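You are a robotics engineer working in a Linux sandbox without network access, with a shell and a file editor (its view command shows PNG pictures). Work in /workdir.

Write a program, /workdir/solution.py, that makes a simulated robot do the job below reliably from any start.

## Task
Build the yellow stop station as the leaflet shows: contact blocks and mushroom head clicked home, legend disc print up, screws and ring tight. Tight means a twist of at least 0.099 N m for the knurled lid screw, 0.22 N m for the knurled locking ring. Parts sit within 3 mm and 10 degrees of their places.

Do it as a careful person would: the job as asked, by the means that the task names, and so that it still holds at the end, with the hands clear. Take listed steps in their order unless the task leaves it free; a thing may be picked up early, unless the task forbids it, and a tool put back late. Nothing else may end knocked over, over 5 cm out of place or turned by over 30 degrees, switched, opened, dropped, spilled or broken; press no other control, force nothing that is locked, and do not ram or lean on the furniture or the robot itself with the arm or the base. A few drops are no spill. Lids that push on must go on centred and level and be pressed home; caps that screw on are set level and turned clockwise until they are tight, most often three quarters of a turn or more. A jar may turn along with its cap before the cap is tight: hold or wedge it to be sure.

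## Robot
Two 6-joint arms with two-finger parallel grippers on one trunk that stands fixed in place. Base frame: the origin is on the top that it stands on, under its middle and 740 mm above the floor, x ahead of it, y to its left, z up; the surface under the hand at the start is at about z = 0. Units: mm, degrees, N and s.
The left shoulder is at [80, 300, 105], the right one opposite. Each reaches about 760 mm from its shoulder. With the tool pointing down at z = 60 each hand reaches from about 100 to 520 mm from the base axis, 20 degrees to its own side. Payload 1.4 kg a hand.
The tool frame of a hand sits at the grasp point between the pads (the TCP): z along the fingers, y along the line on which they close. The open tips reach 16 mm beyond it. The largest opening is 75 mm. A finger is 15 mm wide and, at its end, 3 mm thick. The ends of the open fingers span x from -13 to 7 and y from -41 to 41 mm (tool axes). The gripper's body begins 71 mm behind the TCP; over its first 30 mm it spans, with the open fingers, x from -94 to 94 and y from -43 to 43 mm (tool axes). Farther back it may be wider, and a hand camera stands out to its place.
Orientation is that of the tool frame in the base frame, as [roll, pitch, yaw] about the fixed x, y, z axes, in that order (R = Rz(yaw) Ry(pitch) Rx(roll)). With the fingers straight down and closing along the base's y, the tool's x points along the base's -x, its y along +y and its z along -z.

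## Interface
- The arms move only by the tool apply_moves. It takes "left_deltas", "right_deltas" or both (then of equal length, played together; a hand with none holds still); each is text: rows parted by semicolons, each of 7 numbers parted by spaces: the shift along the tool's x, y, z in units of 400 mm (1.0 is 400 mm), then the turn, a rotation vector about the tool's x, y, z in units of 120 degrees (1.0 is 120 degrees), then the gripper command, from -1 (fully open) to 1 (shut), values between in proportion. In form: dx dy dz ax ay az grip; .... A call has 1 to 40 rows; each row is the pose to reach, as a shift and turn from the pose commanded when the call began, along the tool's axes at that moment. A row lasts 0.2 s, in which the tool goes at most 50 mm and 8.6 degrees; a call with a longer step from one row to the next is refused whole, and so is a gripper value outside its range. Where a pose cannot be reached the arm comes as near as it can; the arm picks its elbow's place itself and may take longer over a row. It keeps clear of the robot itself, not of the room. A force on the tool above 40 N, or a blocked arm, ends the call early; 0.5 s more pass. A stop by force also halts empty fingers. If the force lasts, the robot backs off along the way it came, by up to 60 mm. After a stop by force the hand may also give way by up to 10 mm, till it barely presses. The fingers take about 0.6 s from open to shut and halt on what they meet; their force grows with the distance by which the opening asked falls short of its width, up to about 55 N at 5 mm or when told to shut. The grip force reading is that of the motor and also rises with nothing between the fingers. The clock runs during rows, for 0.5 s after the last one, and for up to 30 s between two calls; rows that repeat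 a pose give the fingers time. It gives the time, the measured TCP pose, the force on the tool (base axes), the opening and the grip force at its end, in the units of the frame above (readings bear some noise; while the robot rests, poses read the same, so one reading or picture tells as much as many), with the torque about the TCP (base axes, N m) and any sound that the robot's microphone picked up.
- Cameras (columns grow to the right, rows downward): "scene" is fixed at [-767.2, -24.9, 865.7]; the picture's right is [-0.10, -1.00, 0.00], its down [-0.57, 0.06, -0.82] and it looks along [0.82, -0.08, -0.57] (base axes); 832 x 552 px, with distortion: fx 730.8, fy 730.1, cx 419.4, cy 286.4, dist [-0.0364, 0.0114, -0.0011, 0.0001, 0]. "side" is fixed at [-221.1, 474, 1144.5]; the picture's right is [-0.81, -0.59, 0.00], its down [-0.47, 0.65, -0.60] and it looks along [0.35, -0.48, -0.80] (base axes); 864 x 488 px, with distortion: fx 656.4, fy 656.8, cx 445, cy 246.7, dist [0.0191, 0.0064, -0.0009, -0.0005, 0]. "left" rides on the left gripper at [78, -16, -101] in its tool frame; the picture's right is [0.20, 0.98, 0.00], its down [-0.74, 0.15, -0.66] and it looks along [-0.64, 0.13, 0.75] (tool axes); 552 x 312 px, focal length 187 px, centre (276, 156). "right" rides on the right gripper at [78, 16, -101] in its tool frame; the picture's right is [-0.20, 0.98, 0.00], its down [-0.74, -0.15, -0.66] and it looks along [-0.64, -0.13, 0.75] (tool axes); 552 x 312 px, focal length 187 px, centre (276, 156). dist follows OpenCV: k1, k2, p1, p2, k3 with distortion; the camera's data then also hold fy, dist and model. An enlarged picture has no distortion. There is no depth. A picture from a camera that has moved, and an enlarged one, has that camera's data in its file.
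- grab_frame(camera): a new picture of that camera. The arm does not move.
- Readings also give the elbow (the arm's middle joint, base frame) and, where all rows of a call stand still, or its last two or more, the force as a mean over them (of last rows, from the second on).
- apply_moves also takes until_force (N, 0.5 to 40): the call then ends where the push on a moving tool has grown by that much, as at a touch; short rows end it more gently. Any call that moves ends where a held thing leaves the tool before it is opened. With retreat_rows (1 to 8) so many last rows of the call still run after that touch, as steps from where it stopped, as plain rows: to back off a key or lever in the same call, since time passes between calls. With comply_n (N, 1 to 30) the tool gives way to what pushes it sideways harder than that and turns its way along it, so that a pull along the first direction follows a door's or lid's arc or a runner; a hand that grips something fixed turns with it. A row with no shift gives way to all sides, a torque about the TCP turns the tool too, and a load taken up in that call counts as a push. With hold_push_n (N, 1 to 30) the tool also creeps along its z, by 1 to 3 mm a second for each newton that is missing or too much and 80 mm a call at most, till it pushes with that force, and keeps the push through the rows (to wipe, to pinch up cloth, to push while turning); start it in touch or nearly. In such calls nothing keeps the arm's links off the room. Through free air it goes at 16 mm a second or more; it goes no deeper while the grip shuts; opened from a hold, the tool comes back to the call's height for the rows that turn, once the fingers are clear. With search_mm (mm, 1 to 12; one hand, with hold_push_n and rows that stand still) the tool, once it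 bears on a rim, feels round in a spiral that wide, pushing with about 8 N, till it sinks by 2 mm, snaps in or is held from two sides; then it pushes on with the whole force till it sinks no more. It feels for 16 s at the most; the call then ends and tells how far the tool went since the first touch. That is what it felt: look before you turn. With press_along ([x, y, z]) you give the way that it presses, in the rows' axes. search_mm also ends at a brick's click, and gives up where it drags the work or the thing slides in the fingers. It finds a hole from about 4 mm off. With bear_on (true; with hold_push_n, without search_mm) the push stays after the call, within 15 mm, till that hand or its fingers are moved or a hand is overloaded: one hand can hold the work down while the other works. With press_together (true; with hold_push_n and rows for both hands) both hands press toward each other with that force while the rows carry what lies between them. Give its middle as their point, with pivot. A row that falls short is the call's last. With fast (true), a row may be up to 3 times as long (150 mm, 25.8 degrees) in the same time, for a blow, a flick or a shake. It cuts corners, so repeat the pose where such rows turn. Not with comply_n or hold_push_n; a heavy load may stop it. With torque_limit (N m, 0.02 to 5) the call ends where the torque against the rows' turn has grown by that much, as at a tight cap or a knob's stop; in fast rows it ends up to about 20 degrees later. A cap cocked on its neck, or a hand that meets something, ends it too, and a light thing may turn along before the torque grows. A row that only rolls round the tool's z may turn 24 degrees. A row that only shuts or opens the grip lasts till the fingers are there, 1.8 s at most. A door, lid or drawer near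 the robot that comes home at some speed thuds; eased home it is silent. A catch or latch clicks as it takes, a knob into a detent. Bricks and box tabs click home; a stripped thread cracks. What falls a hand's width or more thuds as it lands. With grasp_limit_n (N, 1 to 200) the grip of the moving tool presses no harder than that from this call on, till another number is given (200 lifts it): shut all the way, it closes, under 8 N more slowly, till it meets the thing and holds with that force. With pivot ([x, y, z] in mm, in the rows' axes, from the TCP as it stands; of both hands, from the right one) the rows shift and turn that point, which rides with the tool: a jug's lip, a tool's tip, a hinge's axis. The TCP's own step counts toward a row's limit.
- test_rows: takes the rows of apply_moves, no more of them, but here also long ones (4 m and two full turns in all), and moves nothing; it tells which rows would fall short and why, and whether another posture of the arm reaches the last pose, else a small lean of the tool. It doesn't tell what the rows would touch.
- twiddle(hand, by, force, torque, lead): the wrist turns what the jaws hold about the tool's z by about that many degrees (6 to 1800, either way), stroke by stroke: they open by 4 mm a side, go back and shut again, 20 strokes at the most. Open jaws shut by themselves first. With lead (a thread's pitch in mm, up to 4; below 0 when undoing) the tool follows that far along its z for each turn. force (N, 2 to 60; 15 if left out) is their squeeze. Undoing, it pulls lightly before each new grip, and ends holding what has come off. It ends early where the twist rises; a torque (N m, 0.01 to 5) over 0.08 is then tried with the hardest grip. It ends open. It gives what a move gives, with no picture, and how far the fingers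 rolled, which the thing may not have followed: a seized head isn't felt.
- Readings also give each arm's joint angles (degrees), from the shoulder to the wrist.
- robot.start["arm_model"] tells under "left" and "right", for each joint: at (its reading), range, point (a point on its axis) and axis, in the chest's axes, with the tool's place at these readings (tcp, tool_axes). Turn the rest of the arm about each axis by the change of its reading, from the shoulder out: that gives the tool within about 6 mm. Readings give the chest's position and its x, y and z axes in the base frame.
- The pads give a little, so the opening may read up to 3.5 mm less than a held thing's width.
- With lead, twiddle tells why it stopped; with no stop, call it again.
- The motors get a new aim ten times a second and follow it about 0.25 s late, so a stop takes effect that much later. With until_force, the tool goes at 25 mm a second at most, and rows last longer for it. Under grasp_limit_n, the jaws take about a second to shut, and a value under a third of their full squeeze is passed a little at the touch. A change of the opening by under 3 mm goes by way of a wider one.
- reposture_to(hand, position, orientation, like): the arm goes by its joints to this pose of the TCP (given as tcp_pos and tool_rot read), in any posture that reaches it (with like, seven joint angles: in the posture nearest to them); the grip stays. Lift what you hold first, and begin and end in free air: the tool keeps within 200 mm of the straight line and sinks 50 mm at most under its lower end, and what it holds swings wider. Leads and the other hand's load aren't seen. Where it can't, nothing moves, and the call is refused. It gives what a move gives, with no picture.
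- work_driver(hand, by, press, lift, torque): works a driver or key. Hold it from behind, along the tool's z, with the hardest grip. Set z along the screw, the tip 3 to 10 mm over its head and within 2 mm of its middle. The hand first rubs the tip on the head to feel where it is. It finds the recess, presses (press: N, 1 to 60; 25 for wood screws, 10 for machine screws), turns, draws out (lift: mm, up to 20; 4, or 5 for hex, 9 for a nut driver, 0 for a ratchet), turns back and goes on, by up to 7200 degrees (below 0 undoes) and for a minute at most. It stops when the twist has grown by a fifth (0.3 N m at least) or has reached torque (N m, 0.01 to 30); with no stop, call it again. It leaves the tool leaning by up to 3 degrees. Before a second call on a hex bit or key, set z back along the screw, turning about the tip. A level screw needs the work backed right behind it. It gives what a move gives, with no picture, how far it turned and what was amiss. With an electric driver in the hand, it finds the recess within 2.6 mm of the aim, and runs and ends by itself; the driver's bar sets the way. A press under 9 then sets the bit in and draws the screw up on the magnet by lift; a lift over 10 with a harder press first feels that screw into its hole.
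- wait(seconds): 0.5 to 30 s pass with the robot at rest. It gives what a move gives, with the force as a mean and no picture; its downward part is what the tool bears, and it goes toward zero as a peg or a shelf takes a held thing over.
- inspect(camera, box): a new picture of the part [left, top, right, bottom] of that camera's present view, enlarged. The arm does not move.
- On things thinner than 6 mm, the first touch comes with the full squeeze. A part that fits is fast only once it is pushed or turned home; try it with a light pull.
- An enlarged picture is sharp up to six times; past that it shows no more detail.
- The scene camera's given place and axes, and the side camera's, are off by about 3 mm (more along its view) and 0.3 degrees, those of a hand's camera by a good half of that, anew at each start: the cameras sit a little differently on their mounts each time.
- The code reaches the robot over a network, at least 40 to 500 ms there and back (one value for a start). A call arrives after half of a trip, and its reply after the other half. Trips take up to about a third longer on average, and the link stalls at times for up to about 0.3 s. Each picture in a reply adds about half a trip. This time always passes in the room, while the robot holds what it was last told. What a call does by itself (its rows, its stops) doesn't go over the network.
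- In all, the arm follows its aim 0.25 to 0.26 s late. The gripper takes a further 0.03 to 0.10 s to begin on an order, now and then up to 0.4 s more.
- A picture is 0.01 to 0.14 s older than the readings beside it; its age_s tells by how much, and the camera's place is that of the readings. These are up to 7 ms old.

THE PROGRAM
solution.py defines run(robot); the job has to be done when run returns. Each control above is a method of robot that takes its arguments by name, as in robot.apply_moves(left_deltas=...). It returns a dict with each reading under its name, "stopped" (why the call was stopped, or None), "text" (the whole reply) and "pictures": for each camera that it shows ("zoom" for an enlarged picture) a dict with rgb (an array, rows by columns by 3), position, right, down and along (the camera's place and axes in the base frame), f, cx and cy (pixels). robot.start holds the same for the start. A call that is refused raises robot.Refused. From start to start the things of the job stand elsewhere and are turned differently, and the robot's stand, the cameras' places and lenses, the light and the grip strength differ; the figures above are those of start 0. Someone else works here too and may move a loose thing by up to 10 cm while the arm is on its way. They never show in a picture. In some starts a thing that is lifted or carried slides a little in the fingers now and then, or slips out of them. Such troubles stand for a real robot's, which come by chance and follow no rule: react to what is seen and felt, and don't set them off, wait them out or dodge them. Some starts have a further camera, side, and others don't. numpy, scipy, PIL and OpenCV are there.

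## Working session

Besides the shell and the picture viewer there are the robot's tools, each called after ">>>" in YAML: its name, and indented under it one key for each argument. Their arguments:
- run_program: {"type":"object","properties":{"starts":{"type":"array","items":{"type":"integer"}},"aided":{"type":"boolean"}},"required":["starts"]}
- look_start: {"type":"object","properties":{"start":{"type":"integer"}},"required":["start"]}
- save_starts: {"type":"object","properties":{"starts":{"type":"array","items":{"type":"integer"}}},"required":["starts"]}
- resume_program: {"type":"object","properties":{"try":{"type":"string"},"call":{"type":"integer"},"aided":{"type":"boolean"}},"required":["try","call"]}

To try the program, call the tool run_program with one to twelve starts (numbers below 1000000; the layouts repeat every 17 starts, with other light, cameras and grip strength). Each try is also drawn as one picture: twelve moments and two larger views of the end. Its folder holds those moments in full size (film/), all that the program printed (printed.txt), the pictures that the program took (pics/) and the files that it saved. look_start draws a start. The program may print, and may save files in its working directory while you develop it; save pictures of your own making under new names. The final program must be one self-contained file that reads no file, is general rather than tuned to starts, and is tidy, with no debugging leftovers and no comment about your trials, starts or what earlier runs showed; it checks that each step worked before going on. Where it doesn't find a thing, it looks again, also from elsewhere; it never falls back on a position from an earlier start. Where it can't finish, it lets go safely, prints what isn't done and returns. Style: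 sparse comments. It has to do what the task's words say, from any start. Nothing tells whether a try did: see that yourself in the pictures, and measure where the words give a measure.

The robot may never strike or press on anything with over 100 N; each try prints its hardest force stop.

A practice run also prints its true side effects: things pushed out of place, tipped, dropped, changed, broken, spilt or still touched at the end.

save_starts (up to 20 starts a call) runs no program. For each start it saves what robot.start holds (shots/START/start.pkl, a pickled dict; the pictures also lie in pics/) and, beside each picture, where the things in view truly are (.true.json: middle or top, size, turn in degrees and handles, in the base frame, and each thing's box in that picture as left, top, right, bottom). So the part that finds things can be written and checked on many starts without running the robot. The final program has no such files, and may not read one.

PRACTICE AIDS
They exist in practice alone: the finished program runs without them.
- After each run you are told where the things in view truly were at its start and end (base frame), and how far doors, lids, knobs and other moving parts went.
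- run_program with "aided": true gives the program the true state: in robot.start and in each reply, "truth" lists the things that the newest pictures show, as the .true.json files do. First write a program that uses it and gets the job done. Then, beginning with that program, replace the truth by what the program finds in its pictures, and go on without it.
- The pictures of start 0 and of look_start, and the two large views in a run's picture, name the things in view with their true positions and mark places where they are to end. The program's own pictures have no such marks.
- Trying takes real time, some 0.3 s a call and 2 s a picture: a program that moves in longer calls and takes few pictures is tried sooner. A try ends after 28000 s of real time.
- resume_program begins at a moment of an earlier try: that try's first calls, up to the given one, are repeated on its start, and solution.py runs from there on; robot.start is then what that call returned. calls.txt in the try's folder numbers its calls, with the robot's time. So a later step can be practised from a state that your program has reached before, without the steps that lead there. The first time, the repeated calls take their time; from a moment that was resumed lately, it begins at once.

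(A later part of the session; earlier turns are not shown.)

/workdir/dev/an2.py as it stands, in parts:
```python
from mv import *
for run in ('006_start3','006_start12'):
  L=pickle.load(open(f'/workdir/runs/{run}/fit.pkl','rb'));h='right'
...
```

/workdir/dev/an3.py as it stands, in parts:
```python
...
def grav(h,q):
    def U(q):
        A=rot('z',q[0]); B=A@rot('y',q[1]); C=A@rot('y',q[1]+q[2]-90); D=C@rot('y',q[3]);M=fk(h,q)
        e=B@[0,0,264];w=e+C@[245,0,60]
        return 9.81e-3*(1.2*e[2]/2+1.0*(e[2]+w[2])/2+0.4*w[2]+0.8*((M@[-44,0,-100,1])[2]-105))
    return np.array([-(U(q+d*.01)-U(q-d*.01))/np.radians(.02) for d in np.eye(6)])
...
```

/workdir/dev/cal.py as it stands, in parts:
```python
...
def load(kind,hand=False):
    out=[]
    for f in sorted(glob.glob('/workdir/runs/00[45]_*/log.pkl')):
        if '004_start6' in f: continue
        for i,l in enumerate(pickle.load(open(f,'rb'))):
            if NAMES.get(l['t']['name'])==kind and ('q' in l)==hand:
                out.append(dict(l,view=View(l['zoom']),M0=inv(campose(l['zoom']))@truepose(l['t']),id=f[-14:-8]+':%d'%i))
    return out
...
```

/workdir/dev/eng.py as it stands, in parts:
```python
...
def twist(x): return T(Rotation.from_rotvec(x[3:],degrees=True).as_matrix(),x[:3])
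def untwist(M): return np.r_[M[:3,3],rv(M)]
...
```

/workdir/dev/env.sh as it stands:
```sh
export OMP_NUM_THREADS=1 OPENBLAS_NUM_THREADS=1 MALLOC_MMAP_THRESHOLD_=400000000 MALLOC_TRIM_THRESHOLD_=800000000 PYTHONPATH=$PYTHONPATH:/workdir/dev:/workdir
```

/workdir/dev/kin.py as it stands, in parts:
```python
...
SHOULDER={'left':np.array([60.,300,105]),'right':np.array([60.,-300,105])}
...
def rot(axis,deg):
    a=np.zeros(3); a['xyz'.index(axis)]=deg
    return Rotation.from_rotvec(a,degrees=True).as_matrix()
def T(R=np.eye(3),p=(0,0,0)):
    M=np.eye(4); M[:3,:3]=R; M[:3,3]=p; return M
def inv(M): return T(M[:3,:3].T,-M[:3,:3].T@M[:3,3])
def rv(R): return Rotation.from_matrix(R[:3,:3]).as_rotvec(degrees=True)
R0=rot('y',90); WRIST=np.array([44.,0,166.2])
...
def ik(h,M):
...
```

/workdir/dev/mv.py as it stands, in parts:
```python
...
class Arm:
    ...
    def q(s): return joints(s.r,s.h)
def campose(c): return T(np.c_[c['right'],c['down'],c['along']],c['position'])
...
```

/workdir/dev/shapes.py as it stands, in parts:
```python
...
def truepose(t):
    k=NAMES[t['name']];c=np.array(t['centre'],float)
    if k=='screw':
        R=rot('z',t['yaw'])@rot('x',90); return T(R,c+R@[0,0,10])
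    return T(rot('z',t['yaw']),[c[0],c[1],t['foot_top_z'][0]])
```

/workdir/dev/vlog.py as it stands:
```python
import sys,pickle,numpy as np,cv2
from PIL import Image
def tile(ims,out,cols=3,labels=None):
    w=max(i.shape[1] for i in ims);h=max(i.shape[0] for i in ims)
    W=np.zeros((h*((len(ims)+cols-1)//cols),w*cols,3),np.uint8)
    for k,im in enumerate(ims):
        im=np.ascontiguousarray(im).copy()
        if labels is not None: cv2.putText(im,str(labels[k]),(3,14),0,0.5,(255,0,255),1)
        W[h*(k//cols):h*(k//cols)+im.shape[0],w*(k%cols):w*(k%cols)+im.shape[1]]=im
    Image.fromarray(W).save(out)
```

View /tmp/m0.png

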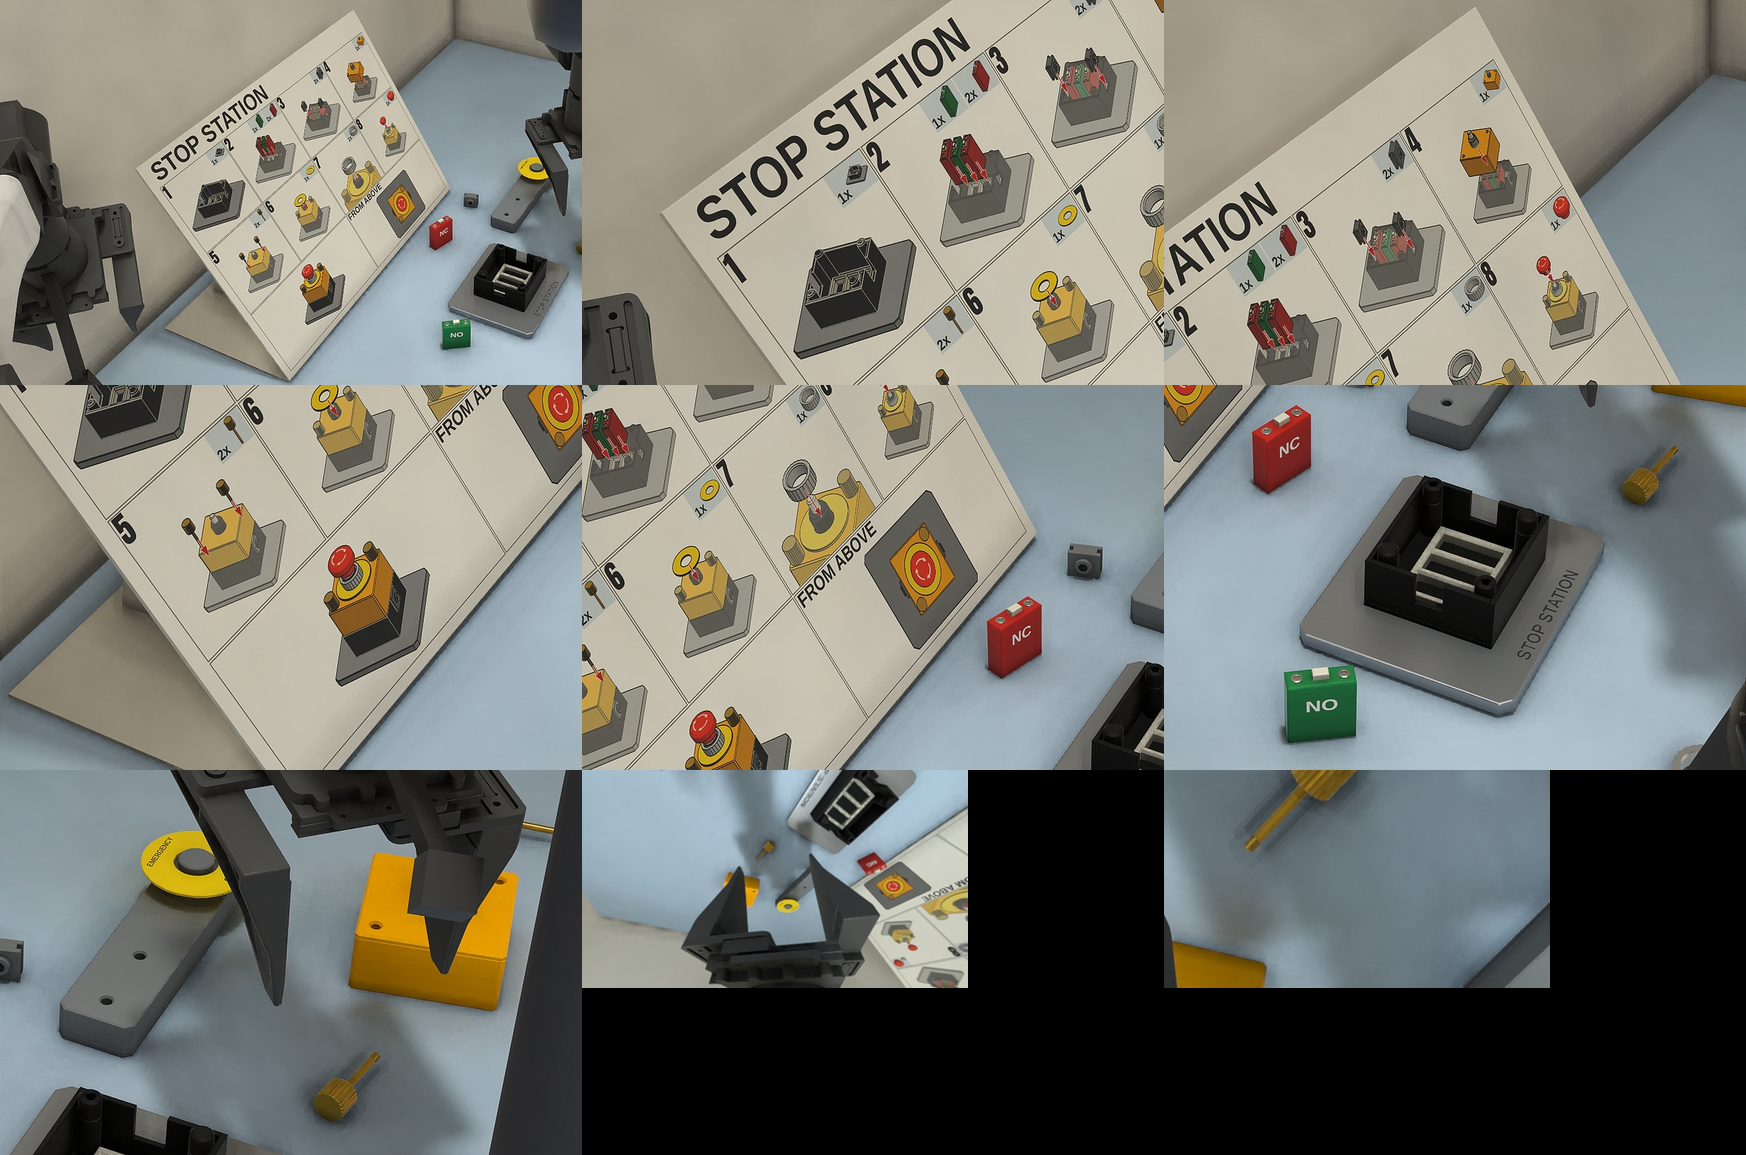

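View /tmp/m1.png

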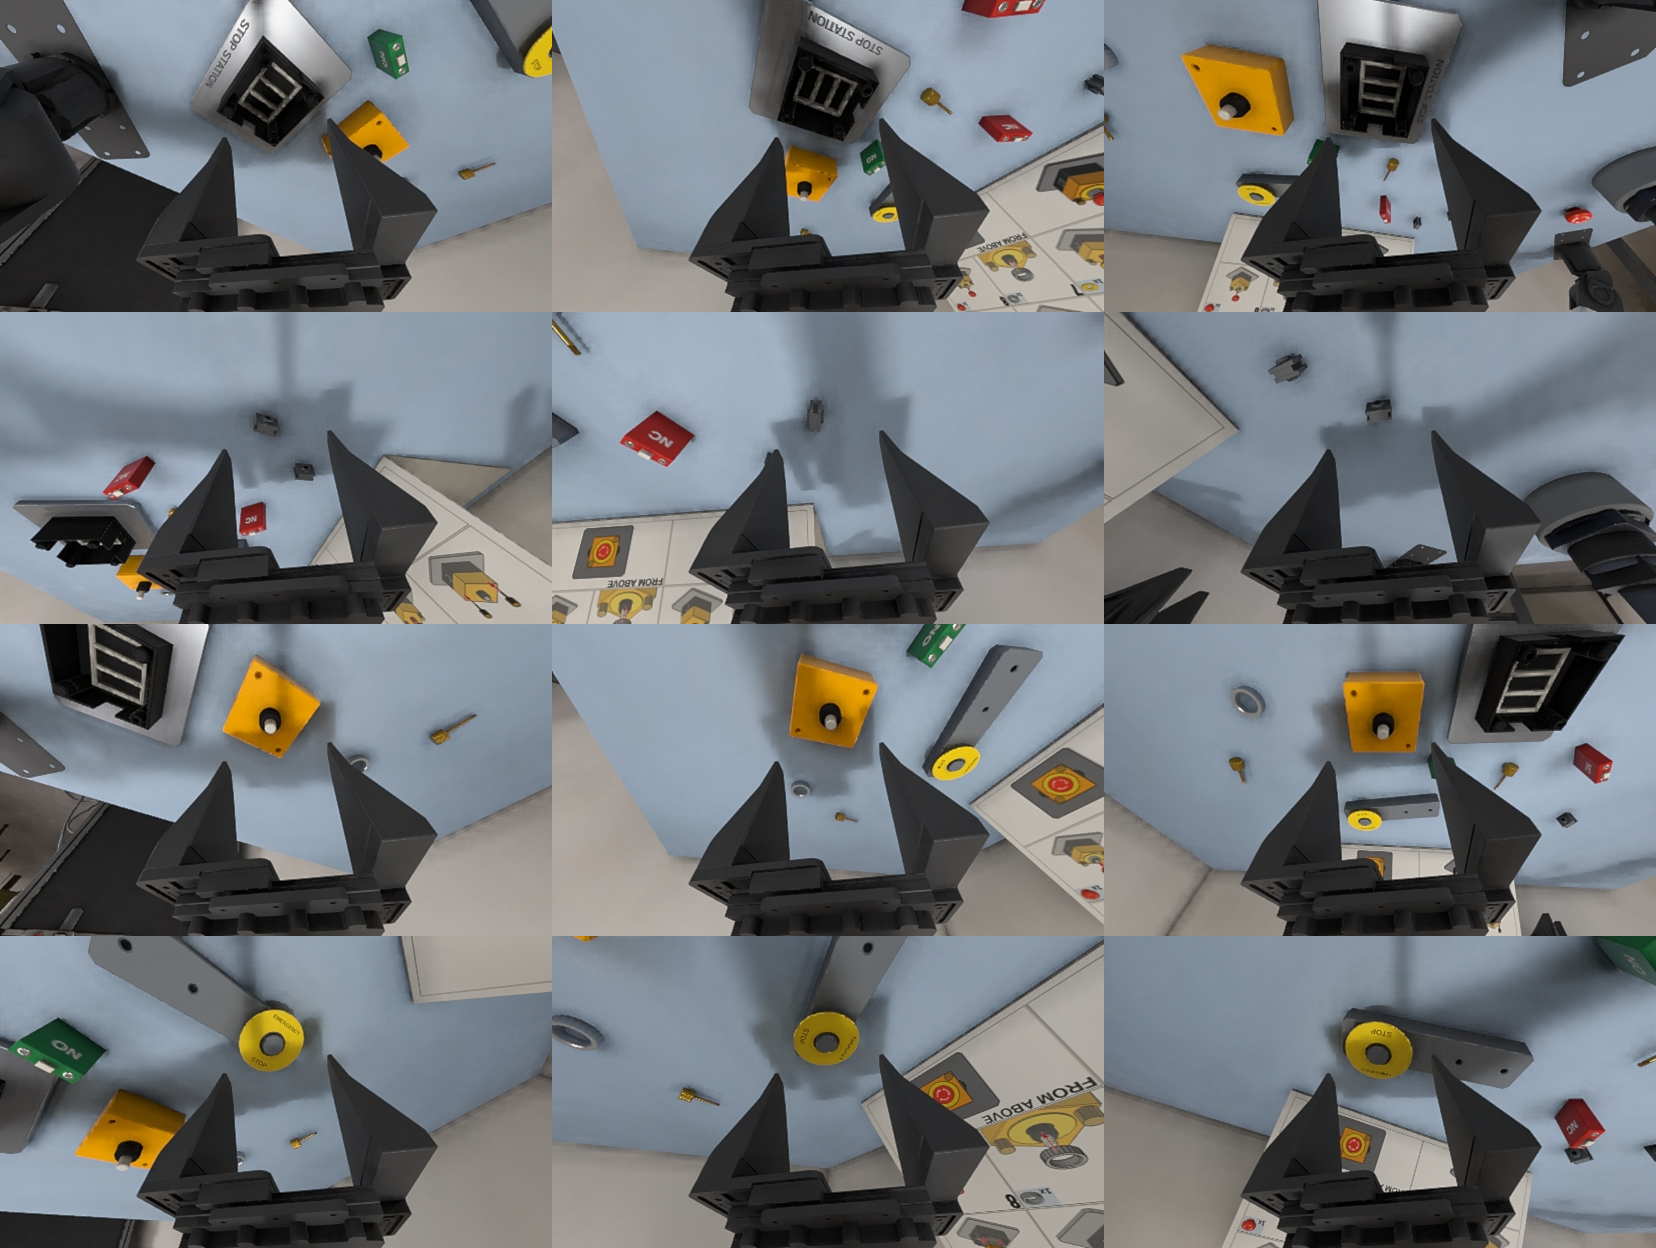

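```bash
cd /workdir; . dev/env.sh; cat > dev/an4.py <<'EOF'
from mv import *
from eng import twist,untwist
from shapes import truepose
from scipy.optimize import least_squares
np.set_printoptions(linewidth=250,formatter={'float':lambda x:'%5.2f'%x})
def fk2(h,q,x):
    # general model: 6-dof perturbation before each joint
    M=T(p=SHOULDER[h])@twist(x[0])
    M=M@T(rot('z',q[0]))@T(p=(20,0,0))@twist(x[1])@T(rot('y',q[1]))@T(p=(0,0,264))@twist(x[2])@T(rot('y',q[2]-90))@T(p=(245,0,60))@twist(x[3])
    M=M@T(rot('y',q[3]))@T(p=(74,0,0))@twist(x[4])@T(rot('z',90-q[4]))@twist(x[5])@T(rot('x',q[5]))@T(R0)@T(p=WRIST)@twist(x[6])
    return M
for run in ('007_start4','007_start9','007_start12'):
  L=pickle.load(open(f'/workdir/runs/{run}/fit.pkl','rb'));h=L[0]['h'];B=truepose(L[0]['t'])
  L=[l for l in L if l['s']>0.8 and l['tag']=='r'];print(run,len(L),B[:3,3])
  E=np.array([np.r_[l['true'][:3,3]-l['M'][:3,3],rv(l['true']@inv(l['M'])),rv(inv(l['M'])@l['true'])] for l in L])
  print('mean',E.mean(0));print('std ',E.std(0))
  if run[-1]=='4':
    for l,e in list(zip(L,E))[:14]: print(l['q'],l['M'][:3,3],e)
EOF
python3 dev/an4.py; python3 dev/an3.py | grep -A2 -E "^007|grav\+play "
```

```text
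007_start4 38 [367.00 -121.00  0.00]
mean [-8.03  2.69  4.97  3.10 -1.30 -0.84 -1.64 -1.74  1.25]
std  [ 2.95  2.53  3.40  0.69  0.86  0.63  1.97  1.28  0.90]
[ 5.70 18.40 91.10 63.40 62.60 44.50] [396.70 -162.00 121.00] [-2.69 -0.58  8.27  1.85 -1.76 -1.30 -2.75 -0.67  0.44]
[23.70 18.50 84.00 71.10 74.50 33.20] [348.10 -99.40 130.40] [-5.74  1.24  6.16  3.75 -1.54 -1.31 -4.00 -1.26  0.77]
[48.00 11.70 87.40 69.80 113.50 -5.40] [330.00 -105.20 155.30] [-10.52  3.90 -0.33  4.19  0.20 -1.17 -2.47 -2.29  2.76]
[47.40 -4.00 109.80 56.50 108.40 -51.20] [322.10 -140.70 140.30] [-9.92  4.00  2.07  3.77  0.21 -0.73  0.10 -3.11  2.27]
[43.30 29.50 72.60 78.20 114.70 -15.60] [375.90 -112.20 122.60] [-9.98  4.78 -2.75  3.97 -0.31 -1.45 -2.02 -2.72  2.53]
[38.90 16.40 83.90 77.40 83.70 -52.10] [326.50 -106.10 129.80] [-7.20  3.66  1.21  3.28 -0.81 -1.43  1.02 -3.31  1.21]
[20.30 -30.90 134.30 35.40 69.90 -66.00] [319.50 -183.30 137.60] [-8.93 -0.64  8.08  2.50 -1.65 -0.00  1.90 -2.30  0.27]
[26.10 -5.10 119.20 37.80 87.90 80.70] [353.10 -101.10 108.50] [-9.34  6.32  8.79  2.32 -2.82 -0.52 -3.62 -0.09  0.72]
[34.50 -21.80 126.40 33.10 97.50 44.90] [314.00 -113.90 146.00] [-11.35  4.67  8.57  3.53 -0.80  0.17 -3.09 -0.37  1.86]
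[21.90 -13.40 115.00 55.40 77.20 -11.90] [295.20 -175.20 135.30] [-8.04  2.25  6.21  2.91 -1.26 -0.45 -1.32 -2.82  0.75]
[27.70 -2.10 109.80 42.00 91.40 55.60] [365.30 -102.80 130.80] [-10.43  5.27  7.52  2.91 -2.30 -0.39 -3.39 -0.99  1.18]
[49.70 -21.20 133.60 28.10 114.80 -54.10] [324.10 -147.00 134.80] [-10.53  1.98  3.53  3.66 -0.08  0.01  0.54 -2.60  2.52]
[17.30 11.40 94.20 67.30 75.50 80.50] [364.30 -117.50 132.10] [-2.75  3.22  8.77  3.54 -1.42 -1.29 -3.17  2.29  0.99]
[ 8.70 -17.70 122.90 53.60 76.20 72.70] [306.00 -181.10 135.10] [-6.41  1.86  9.59  3.36 -2.56 -0.44 -3.92  1.48  0.70]
007_start9 35 [305.00 83.00  0.00]
mean [-2.35 -1.03 -3.08 -0.60 -0.42  2.55 -0.47 -0.22 -2.59]
std  [ 2.24  1.18  1.52  0.62  1.06  0.37  0.71  1.02  0.39]
007_start12 38 [288.00 -193.00  0.00]
mean [ 4.72 -3.01 -8.55 -0.49  2.33  4.13 -0.89  1.99 -4.25]
std  [ 3.91  5.59  3.02  1.86  1.61  0.32  1.68  1.53  0.89]
007_start4 38
off rms [ 1.50  2.32  0.74  0.57  0.37  0.19]
    off [ 0.63 -0.46  0.01 -2.25 -2.40  0.75] mount [ 0.00  0.00  0.00 -0.00  0.00 -0.00] base [-14.93  0.19  1.58]
--
off+mount+grav+play rms [ 0.52  0.52  0.41  0.55  0.33  0.15]
    off [ 0.52 -0.49 -0.45 -2.75 -2.32  0.79] mount [-0.37  0.14 -3.83  0.21  0.07  0.08] base [-12.88  0.19  1.40]
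    grav [ 0.00  0.05  0.12  0.37  1.34  0.00] play [ 0.12 -0.01  0.02  0.03 -0.01  0.01] scale [ 0.00  0.00  0.00  0.00  0.00  0.00]
--
007_start9 35
off rms [ 0.84  0.98  0.72  0.99  0.26  0.30]
    off [ 0.01  0.13  0.55 -0.95 -0.14 -1.89] mount [-0.00 -0.00 -0.00  0.00  0.00  0.00] base [-0.08 -1.94 -0.80]
--
off+mount+grav+play rms [ 0.42  0.63  0.52  0.98  0.27  0.23]
    off [ 0.01 -0.20  2.68 -1.42 -0.07 -1.90] mount [-0.72  0.95 -1.46  0.06  0.10  0.13] base [-0.04 -0.31 -0.81]
    grav [ 0.00  0.03 -0.37  0.64  0.35 -0.00] play [ 0.16 -0.10 -0.07  0.02  0.03  0.06] scale [ 0.00  0.00  0.00  0.00  0.00  0.00]
--
007_start12 38
off rms [ 2.86  3.00  1.39  0.62  0.32  0.24]
    off [-2.99  0.34  1.76  0.82 -1.75 -5.51] mount [ 0.00 -0.00  0.00  0.00  0.00 -0.00] base [-0.22 -13.81 -1.85]
--
off+mount+grav+play rms [ 0.65  0.64  0.71  0.52  0.30  0.19]
    off [-2.72 -0.18 -2.96  2.01 -2.23 -5.60] mount [-0.22 -0.36  7.02 -0.23 -0.41 -0.30] base [-0.22 -10.90 -1.49]
    grav [ 0.00  0.06  0.90  0.42 -0.17 -0.00] play [ 0.16  0.09  0.04  0.01  0.05 -0.00] scale [ 0.00  0.00  0.00  0.00  0.00  0.00]
```

```bash
cd /workdir; . dev/env.sh; cat > dev/an5.py <<'EOF'
from mv import *
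from eng import twist,untwist
from shapes import truepose
from scipy.optimize import least_squares
np.set_printoptions(linewidth=250,formatter={'float':lambda x:'%5.2f'%x})
def chain(h,q):
    return [T(p=SHOULDER[h]),T(rot('z',q[0]))@T(p=(20,0,0)),T(rot('y',q[1]))@T(p=(0,0,264)),T(rot('y',q[2]-90))@T(p=(245,0,60)),T(rot('y',q[3]))@T(p=(74,0,0)),T(rot('z',90-q[4])),T(rot('x',q[5]))@T(R0)@T(p=WRIST)]
def adj(M):
    R,p=M[:3,:3],M[:3,3];A=np.zeros((6,6));A[:3,:3]=A[3:,3:]=R
    A[:3,3:]=np.radians(1)*np.cross(p,R.T).T;return A
for run in ('007_start4','007_start9','007_start12','006_start3','006_start12'):
  try: L=pickle.load(open(f'/workdir/runs/{run}/fit.pkl','rb'))
  except: continue
  h=L[0]['h'];B=truepose(L[0]['t'])
  L=[l for l in L if l['s']>0.8 and l['tag']=='r'];print(run,len(L),B[:3,3])
  if len(L)<10: continue
  for l in L: l['q']=ik(h,l['M']);l['ch']=chain(h,l['q'])
  def model(l,x):
    M=np.eye(4);J=[]
    F=[]
    for k,c in enumerate(l['ch']): M=M@c@twist(x[k]);F.append(M)
    C=M@l['mount'];O=C@l['Mc']
    e=untwist(inv(O)@B)
    return e,np.hstack([adj(inv(O)@f) for f in F])
  names=[a+'.'+b for a in ('sh','j2','j3','j4','j5','j6','tcp') for b in ('x','y','z','rx','ry','rz')]
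  W=1/np.array([.5,.5,.5,.6,.3,.2])
  def fit(S):
    x=np.zeros(42)
    for it in range(3):
        R=[model(l,x.reshape(7,6)) for l in L];e=np.concatenate([r[0]*W for r in R]);J=np.vstack([r[1]*W[:,None] for r in R])
        x[S]+=np.linalg.solve(J[:,S].T@J[:,S]+np.eye(len(S))/400,J[:,S].T@e-x[S]/400)
    R=[model(l,x.reshape(7,6)) for l in L];e=np.concatenate([r[0]*W for r in R]);J=np.vstack([r[1]*W[:,None] for r in R])
    return x,e,J
  S=[names.index(n) for n in ('sh.rz','j2.ry','j3.ry','j4.ry','j5.rz','j6.rx')]
  for k in range(7):
    x,e,J=fit(S);print('rms',(e.reshape(-1,6)/W).std(0),'%.2f'%(e@e/len(e)),' '.join('%s=%.2f'%(names[i],x[i]) for i in S))
    Q=np.linalg.qr(J[:,S])[0];Jp=J-Q@(Q.T@J);gain=(Jp.T@e)**2/((Jp*Jp).sum(0)+1/400);gain[S]=0
    S.append(int(gain.argmax()))
EOF
python3 dev/an5.py
```

```text
007_start4 38 [367.00 -121.00  0.00]
rms [ 2.18  3.99  3.56  0.68  0.37  0.19] 26.74 sh.rz=-0.40 j2.ry=-2.01 j3.ry=1.23 j4.ry=-1.07 j5.rz=2.39 j6.rx=1.35
rms [ 1.60  2.29  0.83  0.56  0.40  0.20] 6.40 sh.rz=-1.42 j2.ry=-0.36 j3.ry=-0.09 j4.ry=-2.27 j5.rz=2.37 j6.rx=0.37 sh.x=-16.68
rms [ 1.34  1.46  0.65  0.56  0.41  0.20] 3.68 sh.rz=-1.47 j2.ry=0.01 j3.ry=-0.57 j4.ry=-2.26 j5.rz=2.38 j6.rx=0.31 sh.x=-17.23 tcp.x=2.84
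rms [ 0.77  0.90  0.42  0.57  0.40  0.19] 1.70 sh.rz=-1.26 j2.ry=0.27 j3.ry=0.07 j4.ry=-2.88 j5.rz=2.45 j6.rx=0.51 sh.x=-14.11 tcp.x=3.13 j6.x=-5.16
rms [ 0.64  0.89  0.36  0.59  0.37  0.19] 1.50 sh.rz=-0.78 j2.ry=0.32 j3.ry=-0.05 j4.ry=-2.86 j5.rz=2.42 j6.rx=0.97 sh.x=-12.90 tcp.x=3.11 j6.x=-4.76 sh.y=-3.25
rms [ 0.55  0.84  0.40  0.58  0.37  0.19] 1.37 sh.rz=-0.86 j2.ry=0.28 j3.ry=-0.00 j4.ry=-2.89 j5.rz=2.36 j6.rx=0.84 sh.x=-13.19 tcp.x=3.11 j6.x=-4.74 sh.y=-2.77 tcp.y=0.64
rms [ 0.57  0.78  0.41  0.60  0.36  0.18] 1.31 sh.rz=-0.57 j2.ry=0.26 j3.ry=0.04 j4.ry=-2.90 j5.rz=2.36 j6.rx=0.81 sh.x=-13.13 tcp.x=3.11 j6.x=-4.80 sh.y=-2.68 tcp.y=0.69 j3.rz=-0.33
007_start9 35 [305.00 83.00  0.00]
rms [ 0.87  1.03  0.66  1.00  0.31  0.27] 3.19 sh.rz=0.15 j2.ry=0.49 j3.ry=0.09 j4.ry=-0.33 j5.rz=-0.04 j6.rx=-2.60
rms [ 0.81  0.91  0.46  0.99  0.27  0.28] 2.46 sh.rz=0.49 j2.ry=0.50 j3.ry=0.16 j4.ry=-0.79 j5.rz=-0.00 j6.rx=-2.26 sh.x=-3.48
rms [ 0.78  0.93  0.37  0.99  0.29  0.26] 1.98 sh.rz=0.56 j2.ry=0.87 j3.ry=0.71 j4.ry=-1.38 j5.rz=-0.21 j6.rx=-2.27 sh.x=-4.59 sh.ry=-1.02
rms [ 0.66  0.64  0.37  0.99  0.29  0.26] 1.57 sh.rz=0.53 j2.ry=0.89 j3.ry=1.20 j4.ry=-1.89 j5.rz=-0.19 j6.rx=-2.31 sh.x=-4.37 sh.ry=-0.98 j3.z=2.51
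rms [ 0.63  0.59  0.39  1.00  0.29  0.25] 1.48 sh.rz=0.55 j2.ry=0.81 j3.ry=1.28 j4.ry=-2.02 j5.rz=-0.18 j6.rx=-2.28 sh.x=-4.60 sh.ry=-0.94 j3.z=2.60 tcp.ry=0.17
rms [ 0.64  0.51  0.38  1.00  0.28  0.25] 1.42 sh.rz=0.58 j2.ry=0.73 j3.ry=0.47 j4.ry=-1.18 j5.rz=-0.21 j6.rx=-2.26 sh.x=-4.80 sh.ry=-1.06 j3.z=2.70 tcp.ry=0.17 sh.z=-4.50
rms [ 0.64  0.52  0.38  1.00  0.27  0.23] 1.38 sh.rz=0.56 j2.ry=0.72 j3.ry=0.44 j4.ry=-1.38 j5.rz=-0.21 j6.rx=-2.26 sh.x=-4.63 sh.ry=-1.08 j3.z=2.63 tcp.ry=0.14 sh.z=-4.74 j6.ry=0.33
007_start12 38 [288.00 -193.00  0.00]
rms [ 4.86  3.70  3.05  0.67  0.64  0.25] 37.58 sh.rz=-1.81 j2.ry=1.16 j3.ry=1.14 j4.ry=-0.55 j5.rz=2.01 j6.rx=-6.08
rms [ 2.74  3.04  1.34  0.62  0.31  0.21] 13.22 sh.rz=-0.57 j2.ry=0.47 j3.ry=1.64 j4.ry=1.07 j5.rz=1.82 j6.rx=-4.99 sh.x=14.86
rms [ 1.69  2.30  1.10  0.61  0.33  0.21] 7.21 sh.rz=-0.51 j2.ry=-0.24 j3.ry=2.24 j4.ry=1.31 j5.rz=1.80 j6.rx=-4.95 sh.x=15.60 tcp.x=-4.59
rms [ 1.11  1.18  0.90  0.66  0.55  0.29] 3.67 sh.rz=-0.69 j2.ry=-0.03 j3.ry=2.11 j4.ry=1.42 j5.rz=2.41 j6.rx=-5.07 sh.x=15.72 tcp.x=-4.60 tcp.rx=1.29
rms [ 1.03  1.14  0.71  0.53  0.42  0.21] 3.01 sh.rz=-0.57 j2.ry=-0.15 j3.ry=2.20 j4.ry=1.36 j5.rz=2.39 j6.rx=-7.64 sh.x=15.74 tcp.x=-4.49 tcp.rx=0.82 tcp.rz=2.72
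rms [ 0.94  0.75  0.89  0.54  0.38  0.21] 2.34 sh.rz=-0.61 j2.ry=-0.58 j3.ry=0.43 j4.ry=3.21 j5.rz=2.47 j6.rx=-8.13 sh.x=15.68 tcp.x=-4.31 tcp.rx=0.83 tcp.rz=3.18 sh.z=-9.32
rms [ 0.78  0.73  0.62  0.54  0.44  0.20] 1.71 sh.rz=-0.61 j2.ry=0.35 j3.ry=0.47 j4.ry=3.08 j5.rz=2.56 j6.rx=-9.24 sh.x=14.48 tcp.x=-4.40 tcp.rx=0.51 tcp.rz=4.34 sh.z=-10.72 sh.ry=-1.28
006_start3 3 [380.00 -214.00  0.00]
006_start12 5 [288.00 -193.00  0.00]
```

```bash
cd /workdir; . dev/env.sh; cat > /tmp/t.py <<'EOF'
from mv import *
import cv2
from vlog import tile
ims=[];lab=[]
for cam in ('side','scene'):
 for s in (4,12,9,0,1):
  st=pickle.load(open(f'shots/{s}/start.pkl','rb'));c=st['pictures'][cam]
  K=np.array([[c['f'],0,c['cx']],[0,c['fy'],c['cy']],[0,0,1]]);C=inv(campose(c))
  def P(X): return cv2.projectPoints(np.array(X,float),cv2.Rodrigues(C[:3,:3])[0],C[:3,3],K,np.array(c['dist'],float))[0][:,0]
  u=P([[60,-300,0]])[0].astype(int);im=np.pad(c['rgb'],((60,60),(60,60),(0,0)))[u[1]-20:u[1]+110,u[0]:u[0]+120];im=cv2.resize(im,None,fx=3,fy=3,interpolation=cv2.INTER_CUBIC)
  a=np.arange(0,6.3,.3)
  for p in P(np.r_[np.c_[60+36*np.cos(a),-300+36*np.sin(a),0*a+5],[[60,-300,z] for z in range(0,110,10)],[[60+x,-300+y,3] for x in(-36,36) for y in(-100,100)]]): cv2.circle(im,tuple(((p-u+[60,80])*3).astype(int).tolist()),2,(255,0,0),-1)
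  ims.append(im);lab.append(s)
tile(ims,'/tmp/a.png',5,lab)
EOF
python3 /tmp/t.py
```

```text
(no output)
```

View /tmp/a.png

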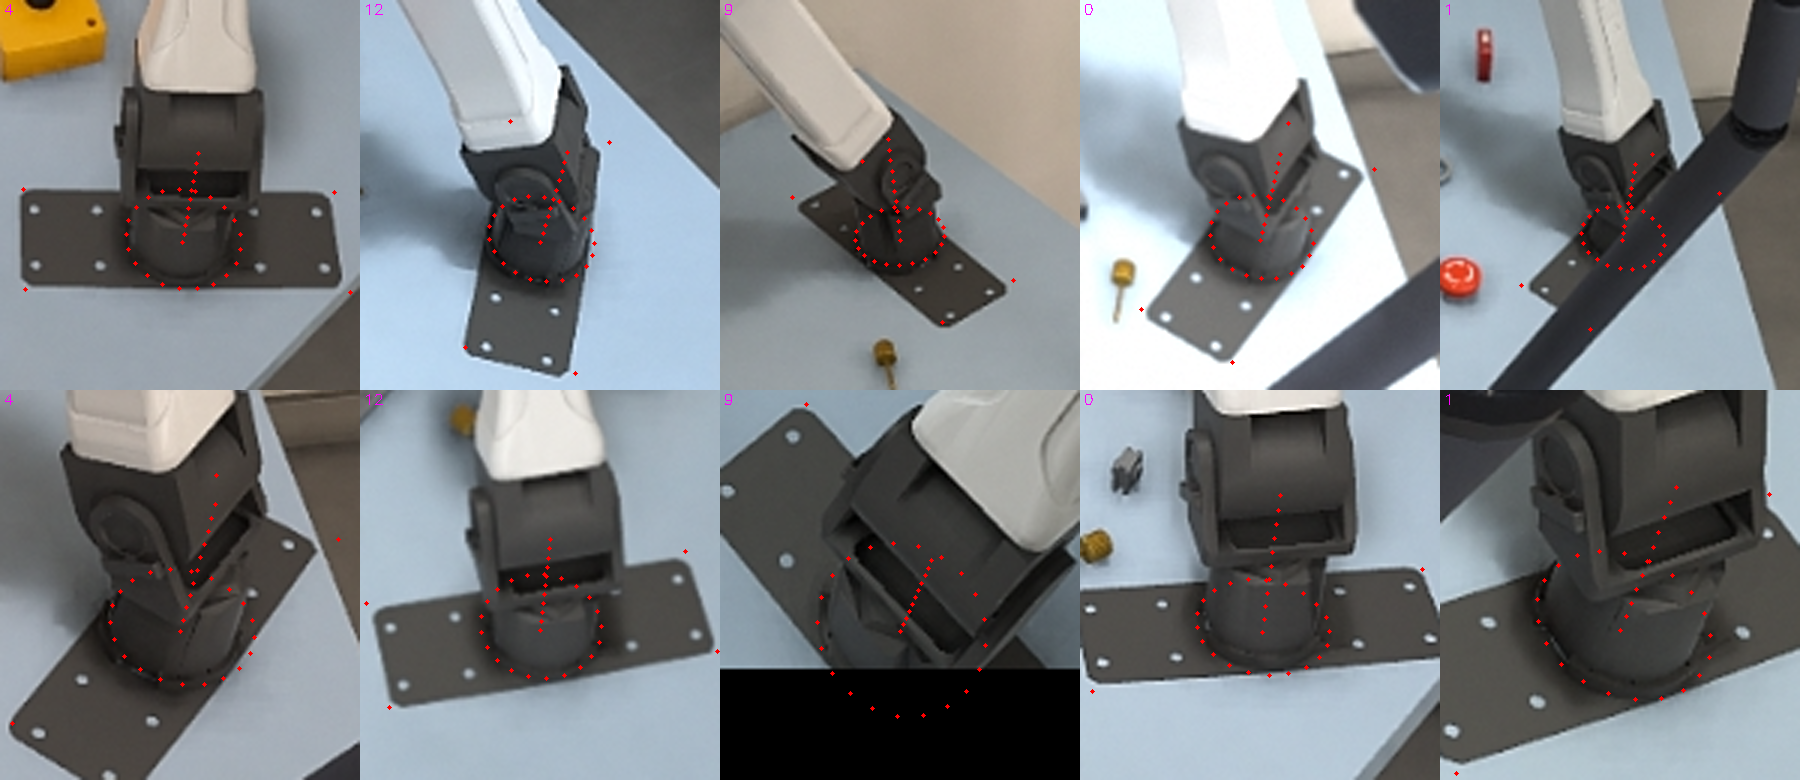

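```bash
cd /workdir; . dev/env.sh; cat > dev/an6.py <<'EOF'
exec(open('/workdir/dev/an5.py').read().split('for run')[0])
exec('def grav'+open('/workdir/dev/an3.py').read().split('def grav')[1].split('for run')[0])
JN=[5,6+4,12+4,18+4,24+5,30+3]
for run in ('007_start4','007_start9','007_start12'):
  L=pickle.load(open(f'/workdir/runs/{run}/fit.pkl','rb'));h=L[0]['h'];B=truepose(L[0]['t'])
  prev=None
  for l in L:
    l['q']=ik(h,l['M'])
    if l['tag']=='r': l['dir']=np.sign(l['q']-prev) if prev is not None else np.zeros(6);prev=l['q']
  L=[l for l in L if l['s']>0.8 and l['tag']=='r'];print(run,len(L),B[:3,3])
  W=1/np.array([.5,.5,.5,.6,.3,.2]);E=[];Js=[]
  for l in L:
    M=np.eye(4);F=[]
    for c in chain(h,l['q']): M=M@c;F.append(M)
    O=M@l['mount']@l['Mc'];e=untwist(inv(O)@B)
    J=np.hstack([adj(inv(O)@f) for f in F]);Jq=J[:,JN];q=np.radians(l['q']);g=grav(h,l['q'])
    Jw=adj(inv(O)@T(p=M[:3,3]));p=(M[:3,3]-[330,-130,130])/100
    Js.append(dict(off=Jq,sin=np.c_[Jq*np.sin(q),Jq*np.cos(q)],scale=Jq*q,sin2=np.c_[Jq*np.sin(2*q),Jq*np.cos(2*q)],grav=Jq*g,play=Jq*l['dir'],gplay=Jq*np.tanh(g*3),
      shift=J[:,:3],tilt=J[:,3:5],tcp=J[:,36:39],tcprot=J[:,39:42],links=J[:,[6,14,18,20,24]],wrot=Jw[:,3:],obj=np.eye(6),
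      twist=J[:,[9,11,15,17,21,23,27,28,34,35]],jrot=np.vstack([np.zeros((3,6)),Jq[3:]])))
    E.append(e)
  E=np.array(E)
  for mode in ('off','off scale','off sin','off sin sin2','off grav play','off links tcp','off twist','off shift','off shift tcp','off shift tcp grav play','off shift tcp tcprot tilt','off shift tcp tcprot tilt play','off shift tcp wrot','off shift tcp jrot','shift tcp wrot tcprot','off shift tcp twist tilt play','off shift tcp sin play','off shift tcp play obj'):
    J=np.vstack([np.hstack([j[k] for k in mode.split()])*W[:,None] for j in Js]);e=(E*W).ravel()
    x=np.linalg.solve(J.T@J+np.eye(J.shape[1])/100,J.T@e);r=e-J@x
    print('%-34s'%mode,(r.reshape(-1,6)/W).std(0),'%.2f'%(r@r/(len(r)-len(x))),x if len(x)<25 and 'shift' in mode else '')
EOF
python3 dev/an6.py
```

```text
007_start4 38 [367.00 -121.00  0.00]
off                                [ 2.34  4.01  3.54  0.69  0.37  0.20] 28.03 
off scale                          [ 1.64  1.96  1.09  0.63  0.58  0.46] 7.51 
off sin                            [ 1.46  1.70  1.10  0.65  0.63  0.46] 6.70 
off sin sin2                       [ 1.43  1.66  1.06  0.66  0.62  0.47] 6.92 
off grav play                      [ 1.66  1.96  1.12  0.73  0.53  0.34] 7.30 
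off links tcp                      [ 0.77  1.36  0.50  0.62  0.36  0.20] 2.69 
off twist                          [ 2.65  3.70  2.81  0.70  0.38  0.53] 24.92 
off shift                          [ 1.49  2.21  0.92  0.60  0.36  0.20] 6.16 [-0.49 -0.17  0.83 -3.37  2.29  1.19 -14.06 -5.91  5.64]
off shift tcp                      [ 0.51  0.89  0.37  0.58  0.37  0.20] 1.45 [-0.77  0.22 -0.50 -2.34  2.29  0.86 -12.88 -3.11 -2.54  3.05  0.59 -5.30]
off shift tcp grav play            [ 0.43  0.46  0.34  0.58  0.36  0.17] 0.98 [-0.69  0.44 -2.17 -1.96  2.27  0.93 -13.85 -4.12 -3.41  3.25  0.61 -4.27  0.00 -0.00  0.23  0.04 -0.29  0.00 -0.14 -0.01 -0.03 -0.04  0.02 -0.01]
off shift tcp tcprot tilt          [ 0.50  0.88  0.36  0.58  0.35  0.19] 1.42 [-0.73  0.35 -0.50 -2.35  2.30  0.40 -13.21 -3.12 -3.44  2.71  0.69 -5.36 -0.10  0.14  0.52 -0.09 -0.35]
off shift tcp tcprot tilt play     [ 0.46  0.49  0.34  0.56  0.33  0.17] 0.94 [-0.65 -0.04 -0.91 -2.01  2.31  0.29 -13.09 -3.48 -4.93  2.98  0.78 -5.63 -0.11  0.12  0.72 -0.34  0.03 -0.14 -0.01 -0.03 -0.05  0.00 -0.01]
off shift tcp wrot                 [ 0.51  0.81  0.38  0.61  0.37  0.20] 1.39 [-0.99  0.42 -0.75 -2.05  2.40  1.03 -13.41 -2.01 -3.05  3.03  0.36 -5.77 -0.09 -0.41  0.34]
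off shift tcp jrot                 [ 0.46  0.84  0.36  0.58  0.36  0.20] 1.39 [ 1.00  1.26 -0.99 -1.95  2.36  0.77 -6.17 -12.24  0.45  3.06  0.56 -6.02 -1.68 -0.34 -0.34 -0.34 -0.20  0.14]
shift tcp wrot tcprot              [ 1.56  3.15  3.65  1.06  0.39  0.60] 20.67 [-4.72  2.70 -4.79 -0.30  3.02 -10.63  3.41 -1.66 -0.97 -0.21  0.40 -0.04]
off shift tcp twist tilt play      [ 0.46  0.43  0.33  0.57  0.35  0.17] 0.96 
off shift tcp sin play             [ 0.40  0.42  0.32  0.58  0.36  0.15] 0.92 
off shift tcp play obj             [ 0.42  0.40  0.34  0.59  0.36  0.17] 0.92 [ 0.75  0.49 -1.00 -1.92  2.34  0.93 -4.21 -5.94 -15.69  3.21  0.41 -5.65 -0.14 -0.00 -0.02 -0.04  0.02 -0.01  7.37  0.51 11.78  0.27  0.13 -1.47]
007_start9 35 [305.00 83.00  0.00]
off                                [ 0.86  1.03  0.66  1.00  0.31  0.27] 3.30 
off scale                          [ 0.70  0.60  0.50  0.99  0.31  0.25] 2.44 
off sin                            [ 0.71  0.57  0.48  0.99  0.31  0.25] 2.46 
off sin sin2                       [ 0.71  0.56  0.44  0.98  0.33  0.25] 2.55 
off grav play                      [ 0.54  0.67  0.44  0.98  0.29  0.20] 2.21 
off links tcp                      [ 0.71  0.54  0.43  1.00  0.31  0.28] 2.33 
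off twist                          [ 0.88  0.84  0.76  1.00  0.27  0.23] 2.80 
off shift                          [ 0.80  0.90  0.49  0.99  0.26  0.28] 2.46 [ 0.84  0.42  0.45 -1.00 -0.02 -1.95 -4.65 -1.87  0.92]
off shift tcp                      [ 0.81  0.66  0.53  0.99  0.27  0.28] 2.30 [ 0.78  0.49  0.39 -0.93 -0.02 -2.00 -3.72 -2.12 -0.38  0.27 -0.11 -1.63]
off shift tcp grav play            [ 0.44  0.54  0.48  0.99  0.26  0.21] 1.65 [ 0.89  0.41  2.09 -1.10  0.02 -1.87 -4.54 -2.52 -0.40  0.52 -0.24 -1.04 -0.00 -0.02 -0.38  0.58 -0.23  0.00 -0.17  0.12  0.09 -0.01  0.05 -0.09]
off shift tcp tcprot tilt          [ 0.75  0.60  0.39  1.00  0.31  0.25] 1.75 [ 0.59  0.91  0.26 -0.85 -0.29 -1.44 -3.94 -0.65 -4.43  0.00 -0.27 -1.92  0.04  0.10 -0.85 -0.04 -1.24]
off shift tcp tcprot tilt play     [ 0.43  0.52  0.35  1.00  0.25  0.17] 1.22 [ 0.73  0.60  0.13 -0.83 -0.26 -1.41 -4.78 -1.06 -4.15  0.34 -0.24 -1.72  0.06  0.09 -0.73  0.19 -0.93 -0.15  0.09  0.07 -0.04  0.03 -0.08]
off shift tcp wrot                 [ 0.79  0.66  0.57  1.00  0.28  0.26] 1.99 [ 0.69  0.50  0.22 -0.67 -0.34 -2.25 -3.51 -1.52 -1.46  0.28  0.36 -1.96  0.21 -0.77 -0.04]
off shift tcp jrot                 [ 0.70  0.51  0.41  0.99  0.27  0.33] 1.84 [-1.26  2.13  0.05 -0.76 -0.34 -2.29  6.59  6.26  5.59  0.14  0.31 -2.73  2.20 -0.61 -0.61 -0.61  0.60  0.55]
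shift tcp wrot tcprot              [ 0.80  0.70  1.00  1.00  0.28  0.26] 2.53 [-0.72 -0.25 -5.40 -0.44 -1.78 -2.65 -0.17 -0.77  0.44  0.01  0.18 -2.32]
off shift tcp twist tilt play      [ 0.44  0.50  0.35  0.99  0.26  0.17] 1.26 
off shift tcp sin play             [ 0.43  0.45  0.45  0.98  0.26  0.20] 1.54 
off shift tcp play obj             [ 0.43  0.44  0.35  0.99  0.27  0.18] 1.19 [-0.25  0.72  0.11 -0.80 -0.28 -2.10 -3.56  1.01 -9.43  0.48  0.13 -1.86 -0.16  0.07  0.06 -0.03  0.03 -0.09  3.74 -3.26  8.96 -0.87 -0.43  1.02]
007_start12 38 [288.00 -193.00  0.00]
off                                [ 5.00  3.51  2.97  0.67  0.63  0.24] 38.20 
off scale                          [ 2.40  2.93  1.49  0.94  0.61  0.45] 14.93 
off sin                            [ 2.13  2.68  1.36  1.00  0.55  0.39] 12.72 
off sin sin2                       [ 2.05  2.62  1.37  1.00  0.56  0.36] 12.95 
off grav play                      [ 2.36  2.89  1.58  0.94  0.66  0.40] 14.70 
off links tcp                      [ 1.60  1.17  1.01  0.70  0.43  0.24] 4.58 
off twist                          [ 4.37  3.25  2.21  0.63  0.46  0.56] 29.23 
off shift                          [ 2.75  2.88  1.36  0.64  0.35  0.24] 13.02 [-1.46  0.26  0.15  2.64  1.96 -5.77 13.50  3.79 -6.78]
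off shift tcp                      [ 0.83  1.01  0.85  0.64  0.32  0.22] 2.70 [-1.10 -0.67 -0.24  3.76  2.28 -5.37 13.40  2.38 -9.93 -4.74 -3.04  2.52]
off shift tcp grav play            [ 0.53  0.59  0.72  0.61  0.34  0.19] 1.69 [-1.10 -1.28 -2.44  2.88  2.24 -5.37 12.70  2.20 -5.58 -4.84 -2.91  3.88 -0.00  0.15  0.69  0.54  0.03  0.00 -0.13 -0.12 -0.04 -0.01  0.02 -0.00]
off shift tcp tcprot tilt          [ 0.78  0.78  0.60  0.56  0.34  0.20] 1.70 [-1.01  0.15 -0.06  3.55  2.61 -4.59 13.84  1.66 -10.37 -4.27 -3.16  1.26  0.43 -0.26 -0.62 -0.16 -0.84]
off shift tcp tcprot tilt play     [ 0.66  0.66  0.53  0.55  0.30  0.15] 1.29 [-1.03  0.07 -0.16  3.57  2.62 -4.07 13.49  1.50 -10.15 -4.23 -3.52  1.60  0.42 -0.28 -1.16 -0.23 -0.71 -0.16 -0.03 -0.02 -0.07  0.04 -0.03]
off shift tcp wrot                 [ 0.75  0.78  0.72  0.68  0.34  0.23] 1.92 [-0.79 -0.18 -0.04  3.71  2.57 -5.21 14.04  1.49 -8.90 -4.97 -3.46  1.01 -0.31 -0.95 -0.24]
off shift tcp jrot                 [ 0.77  0.77  0.65  0.62  0.30  0.22] 1.76 [-2.96  0.57  0.31  3.16  2.73 -5.17 12.54  9.06 -5.10 -4.70 -3.76  0.12  2.27 -0.44 -0.44 -0.44 -0.96  0.18]
shift tcp wrot tcprot              [ 4.45  4.67  3.85  1.13  0.81  0.58] 43.37 [ 2.18 -2.86  4.98 -0.60 -2.92 13.92  0.61  3.71 -0.71  0.30 -0.09 -5.31]
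off shift tcp twist tilt play      [ 0.66  0.66  0.51  0.67  0.31  0.15] 1.42 
off shift tcp sin play             [ 0.55  0.50  0.62  0.63  0.34  0.19] 1.56 
off shift tcp play obj             [ 0.65  0.65  0.53  0.63  0.32  0.20] 1.44 [-3.14 -0.42  0.05  3.39  2.52 -4.99 18.64  9.66 -20.63 -4.66 -3.63  1.39 -0.12 -0.05 -0.02 -0.07  0.01 -0.02 -5.28 -6.20 12.11  0.09 -0.68  2.36]
```

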